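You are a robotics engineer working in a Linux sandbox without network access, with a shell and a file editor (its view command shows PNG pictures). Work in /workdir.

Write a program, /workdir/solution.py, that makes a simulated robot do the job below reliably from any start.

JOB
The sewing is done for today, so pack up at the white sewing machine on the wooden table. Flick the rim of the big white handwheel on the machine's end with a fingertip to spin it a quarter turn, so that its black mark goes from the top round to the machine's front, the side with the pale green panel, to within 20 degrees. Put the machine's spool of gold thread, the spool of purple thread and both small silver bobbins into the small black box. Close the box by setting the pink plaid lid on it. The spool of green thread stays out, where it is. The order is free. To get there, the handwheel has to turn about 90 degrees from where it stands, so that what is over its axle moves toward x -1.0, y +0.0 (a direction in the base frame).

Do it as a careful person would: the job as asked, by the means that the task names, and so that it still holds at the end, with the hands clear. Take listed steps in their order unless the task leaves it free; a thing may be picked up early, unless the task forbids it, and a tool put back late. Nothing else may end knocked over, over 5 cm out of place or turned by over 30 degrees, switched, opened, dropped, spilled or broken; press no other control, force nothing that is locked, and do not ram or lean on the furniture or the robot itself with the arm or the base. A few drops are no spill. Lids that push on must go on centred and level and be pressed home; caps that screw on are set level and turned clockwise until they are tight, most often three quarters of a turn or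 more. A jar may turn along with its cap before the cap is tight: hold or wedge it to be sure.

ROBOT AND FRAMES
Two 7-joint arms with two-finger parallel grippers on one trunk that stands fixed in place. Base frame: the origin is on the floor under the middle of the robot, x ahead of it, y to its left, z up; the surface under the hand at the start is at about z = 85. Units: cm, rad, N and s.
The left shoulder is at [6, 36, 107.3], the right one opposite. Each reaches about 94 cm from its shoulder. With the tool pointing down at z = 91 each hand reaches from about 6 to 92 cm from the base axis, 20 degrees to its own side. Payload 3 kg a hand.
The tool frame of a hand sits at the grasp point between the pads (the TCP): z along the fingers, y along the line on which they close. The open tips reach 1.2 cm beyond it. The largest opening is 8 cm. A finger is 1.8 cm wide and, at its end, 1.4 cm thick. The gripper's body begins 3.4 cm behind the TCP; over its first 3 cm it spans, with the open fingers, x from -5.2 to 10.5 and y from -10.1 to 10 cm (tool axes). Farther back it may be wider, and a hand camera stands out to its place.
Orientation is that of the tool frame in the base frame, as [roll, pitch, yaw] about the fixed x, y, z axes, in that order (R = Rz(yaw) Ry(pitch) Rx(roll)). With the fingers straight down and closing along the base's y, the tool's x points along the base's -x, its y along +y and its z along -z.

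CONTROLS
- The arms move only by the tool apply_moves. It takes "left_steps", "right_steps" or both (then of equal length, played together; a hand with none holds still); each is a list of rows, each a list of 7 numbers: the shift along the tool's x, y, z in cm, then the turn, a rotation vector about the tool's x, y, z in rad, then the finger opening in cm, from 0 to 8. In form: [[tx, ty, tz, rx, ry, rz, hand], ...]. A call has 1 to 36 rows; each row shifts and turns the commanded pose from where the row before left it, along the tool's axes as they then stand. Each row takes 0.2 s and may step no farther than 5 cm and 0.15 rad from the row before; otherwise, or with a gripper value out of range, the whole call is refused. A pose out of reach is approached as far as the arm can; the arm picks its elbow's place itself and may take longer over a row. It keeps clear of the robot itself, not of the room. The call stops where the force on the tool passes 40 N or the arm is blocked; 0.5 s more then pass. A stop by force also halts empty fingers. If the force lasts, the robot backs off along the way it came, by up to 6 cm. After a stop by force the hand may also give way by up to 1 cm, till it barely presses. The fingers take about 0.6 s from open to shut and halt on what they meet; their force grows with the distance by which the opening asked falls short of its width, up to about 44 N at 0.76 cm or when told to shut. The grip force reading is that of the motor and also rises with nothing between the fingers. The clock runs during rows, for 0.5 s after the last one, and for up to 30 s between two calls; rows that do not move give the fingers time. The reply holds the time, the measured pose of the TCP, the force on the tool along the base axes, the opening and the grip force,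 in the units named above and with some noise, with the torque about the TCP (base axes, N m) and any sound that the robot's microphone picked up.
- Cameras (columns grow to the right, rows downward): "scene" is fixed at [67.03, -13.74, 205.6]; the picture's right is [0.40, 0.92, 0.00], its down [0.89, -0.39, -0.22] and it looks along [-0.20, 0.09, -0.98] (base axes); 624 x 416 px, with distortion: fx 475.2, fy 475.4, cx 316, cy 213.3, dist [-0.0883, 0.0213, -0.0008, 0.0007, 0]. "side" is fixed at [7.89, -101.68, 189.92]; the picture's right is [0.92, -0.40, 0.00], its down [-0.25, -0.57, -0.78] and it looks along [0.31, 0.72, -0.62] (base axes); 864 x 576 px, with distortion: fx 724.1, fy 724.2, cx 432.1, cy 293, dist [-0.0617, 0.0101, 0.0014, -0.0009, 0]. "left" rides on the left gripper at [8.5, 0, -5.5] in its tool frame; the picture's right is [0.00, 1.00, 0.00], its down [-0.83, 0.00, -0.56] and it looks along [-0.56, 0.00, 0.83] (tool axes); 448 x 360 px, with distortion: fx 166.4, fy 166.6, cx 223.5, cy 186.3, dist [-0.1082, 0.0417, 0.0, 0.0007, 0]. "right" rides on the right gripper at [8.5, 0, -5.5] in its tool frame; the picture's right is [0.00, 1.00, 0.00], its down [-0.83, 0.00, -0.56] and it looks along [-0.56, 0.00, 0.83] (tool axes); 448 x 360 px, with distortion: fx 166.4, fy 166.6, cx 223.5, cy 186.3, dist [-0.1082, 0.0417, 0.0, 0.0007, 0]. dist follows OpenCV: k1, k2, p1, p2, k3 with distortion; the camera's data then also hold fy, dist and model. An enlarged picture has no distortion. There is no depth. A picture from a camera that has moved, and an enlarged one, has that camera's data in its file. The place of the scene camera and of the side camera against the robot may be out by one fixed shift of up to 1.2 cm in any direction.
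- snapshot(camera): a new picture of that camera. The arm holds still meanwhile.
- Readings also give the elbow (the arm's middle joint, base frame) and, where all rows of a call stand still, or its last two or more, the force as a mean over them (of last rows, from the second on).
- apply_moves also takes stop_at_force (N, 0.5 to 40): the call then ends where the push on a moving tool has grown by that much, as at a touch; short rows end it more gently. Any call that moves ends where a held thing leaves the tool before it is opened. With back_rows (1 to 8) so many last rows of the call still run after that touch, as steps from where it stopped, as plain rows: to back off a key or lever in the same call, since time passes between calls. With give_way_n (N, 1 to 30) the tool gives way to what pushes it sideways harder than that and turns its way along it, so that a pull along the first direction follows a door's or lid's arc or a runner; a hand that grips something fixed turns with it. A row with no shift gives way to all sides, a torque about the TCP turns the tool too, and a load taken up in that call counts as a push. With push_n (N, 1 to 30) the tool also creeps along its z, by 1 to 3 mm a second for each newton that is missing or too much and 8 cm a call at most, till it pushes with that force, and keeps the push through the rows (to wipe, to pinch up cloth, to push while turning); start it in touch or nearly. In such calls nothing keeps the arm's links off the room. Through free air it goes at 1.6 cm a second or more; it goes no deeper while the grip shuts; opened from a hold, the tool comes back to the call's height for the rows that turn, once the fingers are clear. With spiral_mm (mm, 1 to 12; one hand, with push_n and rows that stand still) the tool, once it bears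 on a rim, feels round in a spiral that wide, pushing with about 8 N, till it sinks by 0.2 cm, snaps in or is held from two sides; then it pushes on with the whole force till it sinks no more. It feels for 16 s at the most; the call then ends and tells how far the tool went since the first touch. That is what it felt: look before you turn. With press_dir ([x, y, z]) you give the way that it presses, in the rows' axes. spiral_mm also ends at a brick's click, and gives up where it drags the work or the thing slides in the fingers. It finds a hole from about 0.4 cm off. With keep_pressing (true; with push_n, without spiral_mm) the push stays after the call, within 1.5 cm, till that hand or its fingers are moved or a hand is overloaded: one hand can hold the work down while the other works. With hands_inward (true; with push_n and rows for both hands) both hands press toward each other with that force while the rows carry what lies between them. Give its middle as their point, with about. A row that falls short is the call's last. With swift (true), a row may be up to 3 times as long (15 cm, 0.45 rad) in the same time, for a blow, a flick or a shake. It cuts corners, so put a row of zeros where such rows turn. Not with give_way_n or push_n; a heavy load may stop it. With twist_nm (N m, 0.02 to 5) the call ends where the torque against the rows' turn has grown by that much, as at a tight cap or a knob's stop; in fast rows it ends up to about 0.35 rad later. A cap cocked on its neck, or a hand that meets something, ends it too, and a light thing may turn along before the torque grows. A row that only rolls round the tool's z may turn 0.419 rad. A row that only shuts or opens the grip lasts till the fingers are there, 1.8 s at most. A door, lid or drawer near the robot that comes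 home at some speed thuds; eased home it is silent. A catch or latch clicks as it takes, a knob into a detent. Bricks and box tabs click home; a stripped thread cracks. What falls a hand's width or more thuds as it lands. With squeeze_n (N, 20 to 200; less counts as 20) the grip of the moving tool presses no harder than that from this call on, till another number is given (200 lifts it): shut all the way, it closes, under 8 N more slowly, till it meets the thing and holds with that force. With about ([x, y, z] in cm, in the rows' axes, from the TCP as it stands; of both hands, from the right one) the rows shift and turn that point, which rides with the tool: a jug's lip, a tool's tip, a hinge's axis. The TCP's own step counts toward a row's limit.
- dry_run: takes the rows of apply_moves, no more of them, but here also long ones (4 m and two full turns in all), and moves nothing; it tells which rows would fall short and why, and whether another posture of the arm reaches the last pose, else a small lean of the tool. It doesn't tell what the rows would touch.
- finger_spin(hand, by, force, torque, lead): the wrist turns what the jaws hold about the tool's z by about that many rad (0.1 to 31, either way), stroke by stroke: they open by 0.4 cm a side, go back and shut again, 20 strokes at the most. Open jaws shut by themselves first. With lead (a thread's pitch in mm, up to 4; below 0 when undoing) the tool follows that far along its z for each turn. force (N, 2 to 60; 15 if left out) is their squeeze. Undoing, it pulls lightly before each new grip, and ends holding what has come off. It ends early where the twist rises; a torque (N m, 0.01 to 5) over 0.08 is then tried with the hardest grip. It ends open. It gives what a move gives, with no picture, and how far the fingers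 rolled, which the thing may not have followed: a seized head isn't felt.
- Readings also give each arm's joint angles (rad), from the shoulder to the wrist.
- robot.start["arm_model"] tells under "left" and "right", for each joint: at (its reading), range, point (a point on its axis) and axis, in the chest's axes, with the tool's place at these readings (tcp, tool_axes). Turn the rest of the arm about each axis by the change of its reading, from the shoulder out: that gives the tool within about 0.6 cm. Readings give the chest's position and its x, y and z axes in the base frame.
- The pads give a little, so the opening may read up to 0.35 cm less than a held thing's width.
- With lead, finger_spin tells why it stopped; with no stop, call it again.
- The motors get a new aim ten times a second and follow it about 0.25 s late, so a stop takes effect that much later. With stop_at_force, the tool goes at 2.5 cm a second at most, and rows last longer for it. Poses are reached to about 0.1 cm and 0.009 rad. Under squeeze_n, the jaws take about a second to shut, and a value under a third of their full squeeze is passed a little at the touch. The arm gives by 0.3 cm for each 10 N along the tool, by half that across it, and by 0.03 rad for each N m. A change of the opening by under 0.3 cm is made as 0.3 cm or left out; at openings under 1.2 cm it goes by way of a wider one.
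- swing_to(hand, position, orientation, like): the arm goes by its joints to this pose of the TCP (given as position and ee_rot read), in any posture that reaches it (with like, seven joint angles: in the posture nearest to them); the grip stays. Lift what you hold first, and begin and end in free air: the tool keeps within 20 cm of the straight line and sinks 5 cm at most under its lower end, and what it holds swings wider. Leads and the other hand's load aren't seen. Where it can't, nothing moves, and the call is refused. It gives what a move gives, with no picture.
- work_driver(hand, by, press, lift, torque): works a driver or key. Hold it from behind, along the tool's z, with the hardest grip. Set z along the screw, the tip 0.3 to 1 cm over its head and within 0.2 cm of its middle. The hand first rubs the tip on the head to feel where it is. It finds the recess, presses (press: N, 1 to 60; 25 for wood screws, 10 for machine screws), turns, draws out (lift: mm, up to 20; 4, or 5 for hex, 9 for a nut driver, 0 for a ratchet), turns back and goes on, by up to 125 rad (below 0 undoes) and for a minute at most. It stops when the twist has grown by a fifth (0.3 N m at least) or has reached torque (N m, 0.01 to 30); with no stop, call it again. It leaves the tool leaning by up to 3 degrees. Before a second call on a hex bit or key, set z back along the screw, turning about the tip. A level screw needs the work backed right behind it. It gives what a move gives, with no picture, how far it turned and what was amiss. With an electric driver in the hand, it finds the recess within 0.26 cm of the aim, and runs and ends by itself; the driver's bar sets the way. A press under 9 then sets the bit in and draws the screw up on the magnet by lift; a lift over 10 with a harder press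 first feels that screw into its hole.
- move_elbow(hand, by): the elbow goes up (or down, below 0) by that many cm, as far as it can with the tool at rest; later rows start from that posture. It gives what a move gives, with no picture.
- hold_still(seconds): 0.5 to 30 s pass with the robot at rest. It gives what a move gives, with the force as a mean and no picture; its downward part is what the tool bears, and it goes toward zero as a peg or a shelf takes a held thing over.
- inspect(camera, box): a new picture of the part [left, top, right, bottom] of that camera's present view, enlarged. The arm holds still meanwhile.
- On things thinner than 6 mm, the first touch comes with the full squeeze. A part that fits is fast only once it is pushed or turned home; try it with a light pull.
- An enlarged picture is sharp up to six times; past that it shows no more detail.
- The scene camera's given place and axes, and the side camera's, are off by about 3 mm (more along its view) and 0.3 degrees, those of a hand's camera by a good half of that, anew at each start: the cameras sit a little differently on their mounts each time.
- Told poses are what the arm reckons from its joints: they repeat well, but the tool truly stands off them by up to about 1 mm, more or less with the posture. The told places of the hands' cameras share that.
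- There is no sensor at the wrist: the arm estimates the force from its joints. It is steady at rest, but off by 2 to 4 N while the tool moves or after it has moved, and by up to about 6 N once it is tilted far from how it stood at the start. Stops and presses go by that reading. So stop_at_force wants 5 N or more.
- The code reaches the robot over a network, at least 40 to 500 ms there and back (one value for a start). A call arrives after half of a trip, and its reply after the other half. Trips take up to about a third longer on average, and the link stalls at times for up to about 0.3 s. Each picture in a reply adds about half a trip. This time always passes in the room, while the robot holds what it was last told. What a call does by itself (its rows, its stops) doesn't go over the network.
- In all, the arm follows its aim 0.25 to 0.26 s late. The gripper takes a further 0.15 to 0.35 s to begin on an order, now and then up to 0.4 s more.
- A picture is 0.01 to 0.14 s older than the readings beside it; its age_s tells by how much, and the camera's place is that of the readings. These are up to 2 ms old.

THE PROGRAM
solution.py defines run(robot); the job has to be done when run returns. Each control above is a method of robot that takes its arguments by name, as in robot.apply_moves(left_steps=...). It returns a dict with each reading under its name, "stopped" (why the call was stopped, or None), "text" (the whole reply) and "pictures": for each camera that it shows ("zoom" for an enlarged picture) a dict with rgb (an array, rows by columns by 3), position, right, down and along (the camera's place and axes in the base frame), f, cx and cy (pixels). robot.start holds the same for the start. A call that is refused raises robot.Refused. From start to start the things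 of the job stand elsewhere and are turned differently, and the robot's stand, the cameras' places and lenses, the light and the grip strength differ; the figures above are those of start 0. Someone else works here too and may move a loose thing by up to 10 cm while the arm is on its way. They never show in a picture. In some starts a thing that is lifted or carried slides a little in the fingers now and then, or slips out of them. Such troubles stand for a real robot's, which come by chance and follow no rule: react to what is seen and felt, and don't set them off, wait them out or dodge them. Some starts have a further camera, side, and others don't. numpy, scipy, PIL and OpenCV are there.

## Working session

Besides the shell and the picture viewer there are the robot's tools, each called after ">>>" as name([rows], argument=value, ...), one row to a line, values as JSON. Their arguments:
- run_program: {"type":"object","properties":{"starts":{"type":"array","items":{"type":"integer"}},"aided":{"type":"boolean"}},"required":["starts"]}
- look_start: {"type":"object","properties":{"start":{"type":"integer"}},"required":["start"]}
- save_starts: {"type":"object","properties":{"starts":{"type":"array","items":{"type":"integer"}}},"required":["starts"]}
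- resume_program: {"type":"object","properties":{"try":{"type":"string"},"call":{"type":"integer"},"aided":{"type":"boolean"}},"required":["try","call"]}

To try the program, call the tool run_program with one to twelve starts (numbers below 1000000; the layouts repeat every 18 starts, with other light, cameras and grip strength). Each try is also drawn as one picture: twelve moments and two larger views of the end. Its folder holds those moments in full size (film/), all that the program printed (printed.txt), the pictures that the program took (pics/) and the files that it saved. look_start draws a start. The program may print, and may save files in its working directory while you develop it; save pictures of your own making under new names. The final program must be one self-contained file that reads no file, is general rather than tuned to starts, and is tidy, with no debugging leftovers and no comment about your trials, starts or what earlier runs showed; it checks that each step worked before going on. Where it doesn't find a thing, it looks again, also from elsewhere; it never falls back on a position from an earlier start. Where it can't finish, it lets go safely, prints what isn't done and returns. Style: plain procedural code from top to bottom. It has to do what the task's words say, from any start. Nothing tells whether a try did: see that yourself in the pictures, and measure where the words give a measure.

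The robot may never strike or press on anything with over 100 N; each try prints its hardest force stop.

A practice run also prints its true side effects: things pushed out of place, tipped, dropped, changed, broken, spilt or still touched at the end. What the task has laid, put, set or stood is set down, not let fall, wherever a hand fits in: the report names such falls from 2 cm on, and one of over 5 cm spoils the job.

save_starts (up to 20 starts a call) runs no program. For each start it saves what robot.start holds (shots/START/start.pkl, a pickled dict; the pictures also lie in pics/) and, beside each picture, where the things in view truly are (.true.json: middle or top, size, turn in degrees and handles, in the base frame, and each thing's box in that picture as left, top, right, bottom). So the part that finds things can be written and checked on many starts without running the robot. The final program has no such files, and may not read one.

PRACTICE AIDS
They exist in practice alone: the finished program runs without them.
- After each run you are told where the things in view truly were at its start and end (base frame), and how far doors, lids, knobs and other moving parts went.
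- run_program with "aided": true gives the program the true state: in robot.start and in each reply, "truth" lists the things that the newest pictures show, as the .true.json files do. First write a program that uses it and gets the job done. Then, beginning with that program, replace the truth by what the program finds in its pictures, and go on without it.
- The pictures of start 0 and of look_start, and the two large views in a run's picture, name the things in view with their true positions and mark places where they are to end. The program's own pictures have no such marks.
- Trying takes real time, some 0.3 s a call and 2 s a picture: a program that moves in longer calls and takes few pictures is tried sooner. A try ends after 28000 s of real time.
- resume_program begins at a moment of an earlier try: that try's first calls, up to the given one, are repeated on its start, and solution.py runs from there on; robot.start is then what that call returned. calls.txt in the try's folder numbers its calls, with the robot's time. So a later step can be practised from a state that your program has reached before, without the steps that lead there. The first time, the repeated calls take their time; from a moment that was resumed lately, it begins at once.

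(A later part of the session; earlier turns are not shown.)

>>> run_program(starts=[200,201,202,203,204,205,206,207,208,209])

```text
start 200: the program ran to its end; ended at 448 s after 315 calls; force stops 0; side effects: none; picture: runs/034_start200/film.png
truly, at the start (base frame, cm): handwheel middle [79.0, 1.9, 109.0], turned to -0.0 degrees (shut 0.0, open 360.0); bobbin middle [65.1, 6.5, 85.6], turned -62.0 degrees; black pin box middle [32.8, -3.1, 87.6], turned 178.0 degrees; bobbin middle [37.7, 24.6, 85.6], turned -3.0 degrees; gold topstitching thread middle [81.5, 10.0, 116.6], turned -90.0 degrees; thread spool middle [31.1, -16.7, 87.1], turned 19.0 degrees; plaid box lid middle [38.5, 7.5, 86.2], turned -81.0 degrees; stitch dial middle [68.5, 11.7, 107.2], turned to -40.0 degrees (shut -40.0, open 40.0)
truly, at the end (base frame, cm): handwheel middle [79.0, 1.9, 109.0], turned to 97.4 degrees (shut 0.0, open 360.0); bobbin middle [35.7, -2.4, 86.0], turned -172.0 degrees; black pin box middle [32.6, -3.4, 87.6], turned 178.0 degrees; bobbin middle [35.6, -4.8, 86.0], turned -101.0 degrees; gold topstitching thread middle [31.7, -4.5, 87.5], turned 15.0 degrees; thread spool middle [33.4, -2.1, 87.5], turned 103.0 degrees; plaid box lid middle [32.6, -3.4, 89.6], turned -1.0 degrees
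truly, parts that move: handwheel turns from 0 (shut) to 360 (open) degrees: -0 at the start, -0 to 97.4 on the way, 97.4 at the end; stitch dial turns from -40 (shut) to 40 (open) degrees: -40 at the start, -40 to -40 on the way, -40 at the end; sewing machine power key slides from 0 (shut) to 2 (open) mm: -0 at the start, -0 to -0 on the way, -0 at the end; iron heat dial turns from 0 (shut) to 270 (open) degrees: 0 at the start, 0 to 0 on the way, 0 at the end; presser foot lever turns from 0 (shut) to 45 (open) degrees: 0 at the start, 0 to 0 on the way, 0 at the end; start and stop key slides from 0 (shut) to 2 (open) mm: -0 at the start, -0 to -0 on the way, -0 at the end; presser foot slides from 0 (shut) to 10 (open) mm: 0 at the start, 0 to 0 on the way, 0 at the end
All done.

start 201: the program ran to its end; ended at 422 s after 273 calls; force stops 0; side effects: none; picture: runs/034_start201/film.png
truly, at the start (base frame, cm): handwheel middle [69.0, -3.1, 109.0], turned to -0.0 degrees (shut 0.0, open 360.0); bobbin middle [51.9, 2.5, 85.6], turned 18.0 degrees; black pin box middle [36.0, -6.3, 87.6], turned 115.0 degrees; bobbin middle [45.0, -2.4, 85.6], turned 76.0 degrees; gold topstitching thread middle [71.5, 5.0, 116.6], turned -90.0 degrees; thread spool middle [27.4, -8.1, 87.1], turned -52.0 degrees; plaid box lid middle [24.8, 8.1, 86.2], turned 165.0 degrees; stitch dial middle [58.5, 6.7, 107.2], turned to -40.0 degrees (shut -40.0, open 40.0)
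truly, at the end (base frame, cm): handwheel middle [69.0, -3.1, 109.0], turned to 87.6 degrees (shut 0.0, open 360.0); bobbin middle [33.2, -4.2, 86.0], turned 16.0 degrees; black pin box middle [35.5, -6.5, 87.6], turned 116.0 degrees; bobbin middle [35.7, -3.1, 86.0], turned 61.0 degrees; gold topstitching thread middle [37.0, -6.8, 87.5], turned -19.0 degrees; thread spool middle [34.1, -6.5, 87.5], turned 33.0 degrees; plaid box lid middle [35.5, -6.5, 89.6], turned 116.0 degrees
truly, parts that move: handwheel turns from 0 (shut) to 360 (open) degrees: -0 at the start, -0 to 87.6 on the way, 87.6 at the end; stitch dial turns from -40 (shut) to 40 (open) degrees: -40 at the start, -40 to -40 on the way, -40 at the end; presser foot lever turns from 0 (shut) to 45 (open) degrees: 0 at the start, 0 to 0 on the way, 0 at the end; start and stop key slides from 0 (shut) to 2 (open) mm: -0 at the start, -0 to -0 on the way, -0 at the end; iron heat dial turns from 0 (shut) to 270 (open) degrees: 0 at the start, 0 to 0 on the way, 0 at the end; sewing machine power key slides from 0 (shut) to 2 (open) mm: -0 at the start, -0 to -0 on the way, -0 at the end
All done.

start 202: the program ran to its end; ended at 501 s after 351 calls; force stops 0; side effects: none; picture: runs/034_start202/film.png
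truly, at the start (base frame, cm): handwheel middle [69.0, 1.9, 109.0], turned to -0.0 degrees (shut 0.0, open 360.0); bobbin middle [55.5, 8.6, 85.6], turned 166.0 degrees; black pin box middle [23.8, -8.8, 87.6], turned -152.0 degrees; bobbin middle [31.3, 24.9, 85.6], turned 1.0 degrees; gold topstitching thread middle [71.5, 10.0, 116.6], turned -90.0 degrees; thread spool middle [31.7, -19.3, 87.1], turned -65.0 degrees; plaid box lid middle [25.1, 6.0, 86.2], turned -4.0 degrees; stitch dial middle [58.5, 11.7, 107.2], turned to -40.0 degrees (shut -40.0, open 40.0)
truly, at the end (base frame, cm): handwheel middle [69.0, 1.9, 109.0], turned to 98.2 degrees (shut 0.0, open 360.0); bobbin middle [25.8, -6.8, 86.0], turned 108.0 degrees; black pin box middle [23.7, -9.3, 87.6], turned -153.0 degrees; bobbin middle [26.9, -8.9, 86.0], turned -7.0 degrees; gold topstitching thread middle [23.6, -7.8, 87.5], turned -123.0 degrees; thread spool middle [23.3, -10.7, 87.5], turned -149.0 degrees; plaid box lid middle [23.6, -9.2, 89.6], turned 27.0 degrees
truly, parts that move: handwheel turns from 0 (shut) to 360 (open) degrees: -0 at the start, -0 to 98.2 on the way, 98.2 at the end; stitch dial turns from -40 (shut) to 40 (open) degrees: -40 at the start, -40 to -40 on the way, -40 at the end; presser foot lever turns from 0 (shut) to 45 (open) degrees: 0 at the start, 0 to 0 on the way, 0 at the end; iron heat dial turns from 0 (shut) to 270 (open) degrees: 0 at the start, 0 to 0 on the way, 0 at the end; presser foot slides from 0 (shut) to 10 (open) mm: 0 at the start, 0 to 0 on the way, 0 at the end; sewing machine power key slides from 0 (shut) to 2 (open) mm: -0 at the start, -0 to -0 on the way, -0 at the end
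All done.

start 203: the program ran to its end; ended at 352 s after 262 calls; force stops 0; side effects: none; picture: runs/034_start203/film.png
truly, at the start (base frame, cm): handwheel middle [69.0, 6.9, 109.0], turned to -0.0 degrees (shut 0.0, open 360.0); bobbin middle [27.9, 19.7, 85.6], turned -94.0 degrees; black pin box middle [22.0, -5.4, 87.6], turned -95.0 degrees; bobbin middle [55.3, 12.2, 85.6], turned 40.0 degrees; gold topstitching thread middle [71.5, 15.0, 116.6], turned -90.0 degrees; thread spool middle [39.5, -4.7, 87.1], turned -160.0 degrees; plaid box lid middle [38.1, 12.6, 86.2], turned 171.0 degrees; stitch dial middle [58.5, 16.7, 107.2], turned to -40.0 degrees (shut -40.0, open 40.0); presser foot lever middle [62.0, 34.9, 103.2], turned to 0.0 degrees (shut 0.0, open 45.0)
truly, at the end (base frame, cm): handwheel middle [69.0, 6.9, 109.0], turned to 83.0 degrees (shut 0.0, open 360.0); bobbin middle [23.1, -2.2, 86.0], turned -97.0 degrees; black pin box middle [21.7, -5.1, 87.6], turned -94.0 degrees; bobbin middle [20.7, -2.0, 86.0], turned -30.0 degrees; gold topstitching thread middle [22.8, -5.9, 87.5], turned -58.0 degrees; thread spool middle [20.5, -4.3, 87.5], turned -75.0 degrees; plaid box lid middle [21.8, -5.1, 89.6], turned 86.0 degrees; stitch dial middle [58.5, 16.7, 107.2], turned to -40.0 degrees (shut -40.0, open 40.0)
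truly, parts that move: handwheel turns from 0 (shut) to 360 (open) degrees: -0 at the start, -0 to 83 on the way, 83 at the end; stitch dial turns from -40 (shut) to 40 (open) degrees: -40 at the start, -40 to -40 on the way, -40 at the end; presser foot lever turns from 0 (shut) to 45 (open) degrees: 0 at the start, 0 to 0 on the way, 0 at the end; iron heat dial turns from 0 (shut) to 270 (open) degrees: 0 at the start, 0 to 0 on the way, 0 at the end; presser foot slides from 0 (shut) to 10 (open) mm: 0 at the start, 0 to 0 on the way, 0 at the end; sewing machine power key slides from 0 (shut) to 2 (open) mm: -0 at the start, -0 to -0 on the way, -0 at the end
All done.

start 204: the program ran to its end; ended at 430 s after 266 calls; force stops 0; side effects: none; picture: runs/034_start204/film.png
truly, at the start (base frame, cm): handwheel middle [74.0, 16.9, 109.0], turned to -0.0 degrees (shut 0.0, open 360.0); bobbin middle [43.5, 31.7, 85.6], turned 113.0 degrees; black pin box middle [34.1, 12.9, 87.6], turned 45.0 degrees; bobbin middle [51.2, 21.5, 85.6], turned -21.0 degrees; gold topstitching thread middle [76.5, 25.0, 116.6], turned -90.0 degrees; thread spool middle [41.7, -23.0, 87.1], turned 63.0 degrees; plaid box lid middle [32.3, 30.3, 86.2], turned -44.0 degrees
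truly, at the end (base frame, cm): handwheel middle [74.0, 16.9, 109.0], turned to 85.6 degrees (shut 0.0, open 360.0); bobbin middle [32.8, 9.5, 86.0], turned 73.0 degrees; black pin box middle [34.2, 12.5, 87.6], turned 45.0 degrees; bobbin middle [31.0, 11.2, 86.0], turned -71.0 degrees; gold topstitching thread middle [33.9, 13.7, 87.5], turned 37.0 degrees; thread spool middle [34.6, 11.1, 87.5], turned 154.0 degrees; plaid box lid middle [34.2, 12.5, 89.6], turned 45.0 degrees; stitch dial middle [63.6, 26.7, 107.2], turned to -40.0 degrees (shut -40.0, open 40.0)
truly, parts that move: handwheel turns from 0 (shut) to 360 (open) degrees: -0 at the start, -0 to 85.6 on the way, 85.6 at the end; stitch dial turns from -40 (shut) to 40 (open) degrees: -40 at the start, -40 to -40 on the way, -40 at the end; iron heat dial turns from 0 (shut) to 270 (open) degrees: 0 at the start, 0 to 0 on the way, 0 at the end; presser foot lever turns from 0 (shut) to 45 (open) degrees: 0 at the start, 0 to 0 on the way, 0 at the end; sewing machine power key slides from 0 (shut) to 2 (open) mm: -0 at the start, -0 to -0 on the way, -0 at the end
All done.

start 205: the program ran to its end; ended at 407 s after 250 calls; force stops 0; side effects: none; picture: runs/034_start205/film.png
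truly, at the start (base frame, cm): handwheel middle [84.0, 6.9, 109.0], turned to -0.0 degrees (shut 0.0, open 360.0); bobbin middle [54.8, 13.3, 85.6], turned -164.0 degrees; black pin box middle [40.0, -5.6, 87.6], turned -20.0 degrees; bobbin middle [69.5, 34.0, 85.6], turned -39.0 degrees; gold topstitching thread middle [86.5, 15.0, 116.6], turned -90.0 degrees; thread spool middle [52.0, -34.1, 87.1], turned -67.0 degrees; plaid box lid middle [38.8, 11.7, 86.2], turned -116.0 degrees
truly, at the end (base frame, cm): handwheel middle [84.0, 6.9, 109.0], turned to 91.1 degrees (shut 0.0, open 360.0); bobbin middle [37.6, -3.6, 86.0], turned 78.0 degrees; black pin box middle [39.9, -5.8, 87.6], turned -21.0 degrees; bobbin middle [36.7, -6.0, 86.0], turned -156.0 degrees; gold topstitching thread middle [41.0, -5.0, 87.5], turned -21.0 degrees; thread spool middle [39.0, -6.8, 87.5], turned 2.0 degrees; plaid box lid middle [39.9, -5.8, 89.6], turned 159.0 degrees
truly, parts that move: handwheel turns from 0 (shut) to 360 (open) degrees: -0 at the start, -0 to 100 on the way, 91.1 at the end; stitch dial turns from -40 (shut) to 40 (open) degrees: -40 at the start, -40 to -40 on the way, -40 at the end; iron heat dial turns from 0 (shut) to 270 (open) degrees: 0 at the start, 0 to 0 on the way, 0 at the end; presser foot lever turns from 0 (shut) to 45 (open) degrees: 0 at the start, 0 to 0 on the way, 0 at the end
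All done.

start 206: the program ran to its end; ended at 360 s after 258 calls; force stops 0; side effects: none; picture: runs/034_start206/film.png
truly, at the start (base frame, cm): handwheel middle [69.0, 1.9, 109.0], turned to -0.0 degrees (shut 0.0, open 360.0); bobbin middle [39.8, 26.7, 85.6], turned 76.0 degrees; black pin box middle [40.9, -1.1, 87.6], turned 77.0 degrees; bobbin middle [35.8, 22.5, 85.6], turned 90.0 degrees; gold topstitching thread middle [71.5, 10.0, 116.6], turned -90.0 degrees; thread spool middle [30.0, -10.8, 87.1], turned -76.0 degrees; plaid box lid middle [26.3, 9.4, 86.2], turned -160.0 degrees
truly, at the end (base frame, cm): handwheel middle [69.0, 1.9, 109.0], turned to 94.0 degrees (shut 0.0, open 360.0); bobbin middle [41.4, -4.4, 86.0], turned -4.0 degrees; black pin box middle [41.2, -1.3, 87.6], turned 77.0 degrees; bobbin middle [39.0, -3.8, 86.0], turned 101.0 degrees; gold topstitching thread middle [42.3, -2.1, 87.5], turned -43.0 degrees; thread spool middle [40.3, 0.0, 87.5], turned -74.0 degrees; plaid box lid middle [41.2, -1.3, 89.6], turned -103.0 degrees
truly, parts that move: handwheel turns from 0 (shut) to 360 (open) degrees: -0 at the start, -0 to 94 on the way, 94 at the end; stitch dial turns from -40 (shut) to 40 (open) degrees: -40 at the start, -40 to -40 on the way, -40 at the end; presser foot lever turns from 0 (shut) to 45 (open) degrees: 0 at the start, 0 to 0 on the way, 0 at the end; iron heat dial turns from 0 (shut) to 270 (open) degrees: 0 at the start, 0 to 0 on the way, 0 at the end; sewing machine power key slides from 0 (shut) to 2 (open) mm: -0 at the start, -0 to -0 on the way, -0 at the end; presser foot slides from 0 (shut) to 10 (open) mm: 0 at the start, 0 to 0 on the way, 0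 at the end; feed dog slides from 0 (shut) to 5 (open) mm: 2.5 at the start, 2.5 to 2.5 on the way, 2.5 at the end
All done.

start 207: the program ran to its end; ended at 331 s after 229 calls; force stops 0; side effects: none; picture: runs/034_start207/film.png
truly, at the start (base frame, cm): handwheel middle [84.0, 6.9, 109.0], turned to -0.0 degrees (shut 0.0, open 360.0); bobbin middle [52.9, 7.2, 85.6], turned -1.0 degrees; black pin box middle [48.1, -3.0, 87.6], turned 139.0 degrees; bobbin middle [60.1, 16.5, 85.6], turned -166.0 degrees; gold topstitching thread middle [86.5, 15.0, 116.6], turned -90.0 degrees; thread spool middle [47.5, -11.8, 87.1], turned 150.0 degrees; plaid box lid middle [44.7, 17.0, 86.2], turned 50.0 degrees; stitch dial middle [73.5, 16.7, 107.2], turned to -40.0 degrees (shut -40.0, open 40.0)
truly, at the end (base frame, cm): handwheel middle [84.0, 6.9, 109.0], turned to 90.9 degrees (shut 0.0, open 360.0); bobbin middle [46.8, -0.5, 86.0], turned -17.0 degrees; black pin box middle [48.2, -3.3, 87.6], turned 137.0 degrees; bobbin middle [45.0, -2.3, 86.0], turned -159.0 degrees; gold topstitching thread middle [49.4, -2.9, 87.5], turned -43.0 degrees; thread spool middle [46.8, -3.8, 87.5], turned -102.0 degrees; plaid box lid middle [48.2, -3.3, 89.6], turned 137.0 degrees
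truly, parts that move: handwheel turns from 0 (shut) to 360 (open) degrees: -0 at the start, -0 to 103.6 on the way, 90.9 at the end; stitch dial turns from -40 (shut) to 40 (open) degrees: -40 at the start, -40 to -40 on the way, -40 at the end; sewing machine power key slides from 0 (shut) to 2 (open) mm: -0 at the start, -0 to -0 on the way, -0 at the end; iron heat dial turns from 0 (shut) to 270 (open) degrees: 0 at the start, 0 to 0 on the way, 0 at the end; presser foot lever turns from 0 (shut) to 45 (open) degrees: 0 at the start, 0 to 0 on the way, 0 at the end; needle bar slides from 0 (shut) to 28 (open) mm: 0.3 at the start, 0.3 to 17.1 on the way, 14.5 at the end; start and stop key slides from 0 (shut) to 2 (open) mm: -0 at the start, -0 to -0 on the way, -0 at the end; presser foot slides from 0 (shut) to 10 (open) mm: 0 at the start, 0 to 0 on the way, 0 at the end
All done.

start 208: the program ran to its end; ended at 415 s after 274 calls; force stops 0; side effects: none; picture: runs/034_start208/film.png
truly, at the start (base frame, cm): handwheel middle [74.0, 6.9, 109.0], turned to -0.0 degrees (shut 0.0, open 360.0); bobbin middle [61.0, 19.0, 85.6], turned -158.0 degrees; black pin box middle [42.0, -4.6, 87.6], turned 167.0 degrees; bobbin middle [56.9, 30.8, 85.6], turned 137.0 degrees; gold topstitching thread middle [76.5, 15.0, 116.6], turned -90.0 degrees; thread spool middle [28.6, -25.0, 87.1], turned -97.0 degrees; plaid box lid middle [40.0, 21.1, 86.2], turned 172.0 degrees
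truly, at the end (base frame, cm): handwheel middle [74.0, 6.9, 109.0], turned to 82.0 degrees (shut 0.0, open 360.0); bobbin middle [39.1, -4.9, 86.0], turned 104.0 degrees; black pin box middle [42.4, -4.3, 87.6], turned 166.0 degrees; bobbin middle [39.7, -2.4, 86.0], turned 13.0 degrees; gold topstitching thread middle [41.4, -5.4, 87.5], turned -164.0 degrees; thread spool middle [43.4, -3.5, 87.5], turned -165.0 degrees; plaid box lid middle [42.4, -4.4, 89.6], turned 166.0 degrees
truly, parts that move: handwheel turns from 0 (shut) to 360 (open) degrees: -0 at the start, -0 to 82 on the way, 82 at the end; stitch dial turns from -40 (shut) to 40 (open) degrees: -40 at the start, -40 to -40 on the way, -40 at the end; iron heat dial turns from 0 (shut) to 270 (open) degrees: 0 at the start, 0 to 0 on the way, 0 at the end; presser foot lever turns from 0 (shut) to 45 (open) degrees: 0 at the start, 0 to 0 on the way, 0 at the end
All done.

start 209: the program ran to its end; ended at 654 s after 370 calls; force stops 0; side effects: none; picture: runs/034_start209/film.png
truly, at the start (base frame, cm): handwheel middle [74.0, 6.9, 109.0], turned to -0.0 degrees (shut 0.0, open 360.0); bobbin middle [36.0, 24.0, 85.6], turned 38.0 degrees; black pin box middle [40.3, -8.8, 87.6], turned -72.0 degrees; bobbin middle [40.6, 23.4, 85.6], turned 105.0 degrees; gold topstitching thread middle [76.5, 15.0, 116.6], turned -90.0 degrees; thread spool middle [31.9, -19.8, 87.1], turned -143.0 degrees; plaid box lid middle [27.2, 2.1, 86.2], turned 9.0 degrees
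truly, at the end (base frame, cm): handwheel middle [74.0, 6.9, 109.0], turned to 84.5 degrees (shut 0.0, open 360.0); bobbin middle [38.6, -6.7, 86.0], turned -171.0 degrees; black pin box middle [40.7, -9.0, 87.6], turned -72.0 degrees; bobbin middle [41.5, -5.9, 86.0], turned 110.0 degrees; gold topstitching thread middle [42.0, -9.6, 87.5], turned -119.0 degrees; thread spool middle [39.3, -8.9, 87.5], turned -95.0 degrees; plaid box lid middle [40.7, -9.0, 89.6], turned -73.0 degrees
truly, parts that move: handwheel turns from 0 (shut) to 360 (open) degrees: -0 at the start, -0 to 84.5 on the way, 84.5 at the end; stitch dial turns from -40 (shut) to 40 (open) degrees: -40 at the start, -40 to -40 on the way, -40 at the end; iron heat dial turns from 0 (shut) to 270 (open) degrees: 0 at the start, 0 to 0 on the way, 0 at the end; presser foot lever turns from 0 (shut) to 45 (open) degrees: 0 at the start, 0 to 0 on the way, 0 at the end; sewing machine power key slides from 0 (shut) to 2 (open) mm: -0 at the start, -0 to -0 on the way, -0 at the end
All done.
```

```bash
cd /workdir; pgrep -af dev/fake.py; pkill -f dev/fake.py; cmp solution.py dev/final_v034.py && echo same; ls runs | tail -15; for d in runs/034_start2*; do echo "== $d"; ls $d | tr '\n' ' '; echo; grep -ci "left the tool" $d/calls.txt; cat $d/printed.txt | head -20; done; tail -5 v/fake1.txt
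```

```text
same
033_start125
033_start129
033_start131
033_start132
033_start133
034_start200
034_start201
034_start202
034_start203
034_start204
034_start205
034_start206
034_start207
034_start208
034_start209
== runs/034_start200
calls.txt film film.png pics printed.txt solution.py 
0
All done.
== runs/034_start201
calls.txt film film.png pics printed.txt solution.py 
0
All done.
== runs/034_start202
calls.txt film film.png pics printed.txt solution.py 
0
All done.
== runs/034_start203
calls.txt film film.png pics printed.txt solution.py 
0
All done.
== runs/034_start204
calls.txt film film.png pics printed.txt solution.py 
0
All done.
== runs/034_start205
calls.txt film film.png pics printed.txt solution.py 
0
All done.
== runs/034_start206
calls.txt film film.png pics printed.txt solution.py 
0
All done.
== runs/034_start207
calls.txt film film.png pics printed.txt solution.py 
0
All done.
== runs/034_start208
calls.txt film film.png pics printed.txt solution.py 
0
All done.
== runs/034_start209
calls.txt film film.png pics printed.txt solution.py 
0
All done.
        TRAVEL FAILED right [37.8 12.  96.3 -0.3  0.   0. ] False
        MOVE FAILED right 122 [-0.  0.  0.] [36.9 -6.6 94.3  2.  -0.1  0. ] elbow [0. 0. 0.] 
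     Not done: the lid onto the box.
     W [ 69.   -3.1 109. ] [('box', [36.0, -6.3, 87.6], 2.01, [0.0, 0.0]), ('lid', [35.7, -21.0, 86.2], -1.13, [0.0, 0.0]), ('green', [35.0, -35.1, 87.1], 0.0, [0.0, 0.0])]
58 OK  181 32s {'slip bobbin  gap 6.4': 1, 'slip spool tipped gap 7.1': 1, 'ik': 7, 'moved lid gap 8.2': 1} {'TRAVEL FAILED': 1}
```

```bash
cd /workdir; wc -l runs/034_start2*/calls.txt; head -30 runs/034_start209/calls.txt | cut -c1-220; echo; grep -c OK v/fake1.txt; grep -c "FAIL " v/fake1.txt; grep -n -B6 -A6 "FAIL " v/fake1.txt | cut -c1-260 | tail -90
```

```text
  315 runs/034_start200/calls.txt
  273 runs/034_start201/calls.txt
  351 runs/034_start202/calls.txt
  262 runs/034_start203/calls.txt
  266 runs/034_start204/calls.txt
  250 runs/034_start205/calls.txt
  258 runs/034_start206/calls.txt
  229 runs/034_start207/calls.txt
  274 runs/034_start208/calls.txt
  370 runs/034_start209/calls.txt
 2848 total
1 1.0 s apply_moves
2 1.4 s inspect
3 3.0 s apply_moves
4 3.4 s inspect
5 6.0 s apply_moves
6 7.7 s apply_moves
7 9.1 s hold_still
8 9.4 s inspect
9 10.0 s inspect
10 12.1 s apply_moves
11 13.5 s hold_still
12 13.8 s inspect
13 14.4 s inspect
14 15.0 s inspect
15 15.6 s inspect
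16 17.9 s apply_moves
17 20.0 s apply_moves
18 21.4 s hold_still
19 21.8 s inspect
20 22.4 s inspect
21 23.1 s inspect
22 23.6 s inspect
23 41.3 s apply_moves
24 42.6 s hold_still
25 43.0 s inspect
26 45.7 s apply_moves
27 48.2 s apply_moves
28 49.7 s apply_moves
29 51.2 s apply_moves
30 52.6 s hold_still

48
5
1-6 OK  180 20s {'moved bobbin gap 7.4': 1, 'slip bobbin  gap 8.7': 1, 'slip bobbin  gap 12.4': 1} {'TRAVEL FAILED': 1}
2-7 OK  182 41s {'moved bobbin gap 9.9': 1, 'slip bobbin tipped gap 4.6': 1, 'slip bobbin  gap 6.6': 1, 'ik': 45, 'swing': 1} {'TRAVEL FAILED': 2, 'SWING right': 1}
3-8 OK  152 28s {'moved bobbin gap 2.8': 1, 'slip spool  gap 0.4': 1, 'slip spool  gap 9.6': 1, 'ik': 33, 'swing': 1} {'TRAVEL FAILED': 2, 'SWING right': 1}
4-9 OK  174 63s {'slip bobbin  gap 1.8': 1, 'moved bobbin gap 2.1': 1, 'slip bobbin tipped gap 1.2': 1} {'TRAVEL FAILED': 1}
5-10 OK  141 124s {'moved bobbin gap 8.1': 1} {}
6:11 FAIL 280 281s {'moved bobbin gap 3.9': 1, 'slip bobbin tipped gap 2.6': 1, 'slip spool tipped gap 0.3': 1} {'TRAVEL FAILED': 6, 'no way': 23}
7-        MOVE FAILED right 76 [-3.  10.8  0. ] [ 47.   -6.6 103.    0.3   0.    0. ] elbow [0. 0. 0.] 
8-        TRAVEL FAILED right [ 47.   -6.6 103.    0.3   0.    0. ] False
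9-        TRAVEL FAILED right [50.2  5.1 99.  -1.7 -0.1 -0.4] True
10-        MOVE FAILED left 177 [15.8  2.6 23.7] [51.3 12.  97.8 -0.8  0.2 -0.2] elbow [0. 0. 0.] 
11-        TRAVEL FAILED left [51.3 12.  97.8 -0.8  0.2 -0.2] False
12-        no way to reach spool [60.15 14.42 86.3 ]
13-     Not done: the gold and the purple spool into the box; the lid onto the box.
14-     W [ 74.    6.9 109. ] [('box', [40.3, -8.8, 87.6], -1.26, [0.0, 0.0]), ('gold', [62.2, 13.8, 86.3], 0.0, [-1.5, 0.5]), ('lid', [27.2, 2.1, 86.2], 0.16, [0.0, 0.0]), ('green', [40.0, -25.1, 87.1], 0.0, [0.0, 0.0])]
15:12 FAIL 243 141s {'moved bobbin gap 1.9': 1, 'slip spool tipped gap 4.7': 1, 'slip spool tipped gap 1.3': 1, 'ik': 3} {'TRAVEL FAILED': 6, 'no way': 24}
16-        MOVE FAILED left 71 [13.7  0.7 -0. ] [ 24.5 -15.9 103.   -2.    0.    0. ] elbow [0. 0. 0.] 
17-        TRAVEL FAILED left [ 24.5 -15.9 103.   -2.    0.    0. ] False
18-        MOVE FAILED left 87 [22.   8.6 27.6] [46.3  6.  97.9 -1.6  0.  -0.2] elbow [0. 0. 0.] 
19-        TRAVEL FAILED left [46.3  6.  97.9 -1.6  0.  -0.2] False
20-        TRAVEL FAILED left [ 37.7 -22.4  99.   -1.6  -0.    0.5] True
21-        no way to reach spool [56.98 14.47 86.3 ]
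--
37-26 OK  178 23s {'moved spool gap 6.8': 1, 'slip spool tipped gap 0.4': 1, 'ik': 26, 'swing': 1} {'SWING right': 1}
38-27 OK  175 33s {'slip bobbin tipped gap 3.0': 1, 'slip bobbin  gap 3.9': 1, 'moved spool gap 2.4': 1} {'TRAVEL FAILED': 1}
39-28 OK  235 48s {'slip bobbin tipped gap 2.5': 1, 'moved spool gap 2.9': 1, 'slip spool  gap 1.9': 1} {'TRAVEL FAILED': 2}
40-29 OK  207 47s {'moved spool gap 5.1': 1, 'slip spool tipped gap 2.4': 1, 'slip spool tipped gap 0.6': 1, 'ik': 7} {'TRAVEL FAILED': 4}
41-30 OK  182 25s {'moved spool gap 9.5': 1, 'slip spool  gap 0.2': 1, 'slip spool  gap 0.9': 1, 'ik': 43, 'swing': 1} {'TRAVEL FAILED': 1, 'SWING left': 1}
42-31 OK  156 30s {'slip bobbin  gap 1.5': 1, 'moved spool gap 4.5': 1, 'slip lid  gap 0.2': 1} {'TRAVEL FAILED': 1}
43:32 FAIL 211 73s {'slip bobbin tipped gap 0.5': 1, 'moved spool gap 9.3': 1} {'no way': 24}
44-        MOVE FAILED right 21 [-0.  0.  0.] [23.9  2.8 93.4  0.9  0.   0. ] elbow [0. 0. 0.] 
45-        no way to reach bobbin [26.05  6.1  86.  ]
46-     Not done: both bobbins into the box; the lid onto the box.
47-     W [ 69.   -3.1 109. ] [('bobbin', [26.4, 5.7, 86.0], 0.0, [-1.0, 1.2]), ('box', [23.2, 1.8, 87.6], 2.5, [0.0, 0.0]), ('lid', [30.1, 15.2, 86.2], 0.98, [0.0, 0.0]), ('green', [35.0, -35.1, 87.1], 0.0, [0.0, 0.0])]
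48-33 OK  166 47s {'slip bobbin  gap 2.7': 1, 'slip bobbin  gap 1.9': 1, 'moved spool gap 2.2': 1} {'TRAVEL FAILED': 2}
49-34 OK  147 75s {'slip bobbin  gap 6.8': 1, 'slip bobbin  gap 8.0': 1, 'moved spool gap 5.0': 1, 'ik': 33, 'swing': 1} {'TRAVEL FAILED': 1, 'SWING right': 1}
--
64-49 OK  155 29s {'slip bobbin  gap 4.8': 1, 'slip bobbin tipped gap 5.2': 1, 'moved box gap 4.6': 1} {'TRAVEL FAILED': 1}
65-50 OK  174 21s {'moved box gap 2.6': 1, 'slip bobbin  gap 4.6': 1, 'slip lid  gap 2.9': 1} {'TRAVEL FAILED': 1}
66-51 OK  170 31s {'moved box gap 7.9': 1, 'slip spool  gap 1.8': 1, 'slip spool tipped gap 5.2': 1, 'ik': 36, 'swing': 1} {'SWING right': 1}
67-52 OK  216 37s {'slip bobbin tipped gap 5.4': 1, 'moved box gap 6.3': 1, 'slip bobbin tipped gap 0.3': 1, 'ik': 38, 'swing': 1} {'TRAVEL FAILED': 3, 'SWING right': 1}
68-53 OK  232 38s {'moved box gap 9.7': 1, 'slip bobbin tipped gap 2.7': 1, 'slip bobbin tipped gap 2.9': 1} {'TRAVEL FAILED': 1}
69-54 OK  174 36s {'slip bobbin tipped gap 10.7': 1, 'slip bobbin  gap 5.8': 1, 'moved lid gap 1.8': 1} {'TRAVEL FAILED': 1}
70:55 FAIL 168 118s {'slip spool  gap 2.8': 1, 'moved lid gap 4.1': 1} {'TRAVEL FAILED': 1, 'no way': 11}
71-        MOVE FAILED right 68 [  2.9 -30.4   0. ] [ 48.4  -2.7 103.    0.2   0.    0. ] elbow [0. 0. 0.] 
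72-        TRAVEL FAILED right [ 48.4  -2.7 103.    0.2   0.    0. ] False
73-        no way to reach lid [55.47 23.61 85.  ]
74-        no way to reach lid [55.42 23.64 85.  ]
75-     Not done: the lid onto the box.
76-     W [ 74.    1.9 109. ] [('box', [41.5, -4.0, 87.6], 1.75, [0.0, 0.0]), ('lid', [55.4, 23.6, 86.2], -1.03, [0.0, 0.0]), ('green', [40.0, -30.1, 87.1], 0.0, [0.0, 0.0])]
77-56 OK  189 39s {'slip bobbin  gap 0.5': 1, 'slip bobbin  gap 5.7': 1, 'moved lid gap 6.2': 1} {'TRAVEL FAILED': 2}
78:57 FAIL 301 15s {'moved lid gap 2.4': 1, 'slip lid  gap 6.7': 1, 'slip lid  gap 2.7': 1} {'TRAVEL FAILED': 1}
79-        MOVE FAILED right 103 [-3.   1.3  2.7] [37.8 12.  96.3 -0.3  0.   0. ] elbow [0. 0. 0.] 
80-        TRAVEL FAILED right [37.8 12.  96.3 -0.3  0.   0. ] False
81-        MOVE FAILED right 122 [-0.  0.  0.] [36.9 -6.6 94.3  2.  -0.1  0. ] elbow [0. 0. 0.] 
82-     Not done: the lid onto the box.
83-     W [ 69.   -3.1 109. ] [('box', [36.0, -6.3, 87.6], 2.01, [0.0, 0.0]), ('lid', [35.7, -21.0, 86.2], -1.13, [0.0, 0.0]), ('green', [35.0, -35.1, 87.1], 0.0, [0.0, 0.0])]
84-58 OK  181 32s {'slip bobbin  gap 6.4': 1, 'slip spool tipped gap 7.1': 1, 'ik': 7, 'moved lid gap 8.2': 1} {'TRAVEL FAILED': 1}
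```

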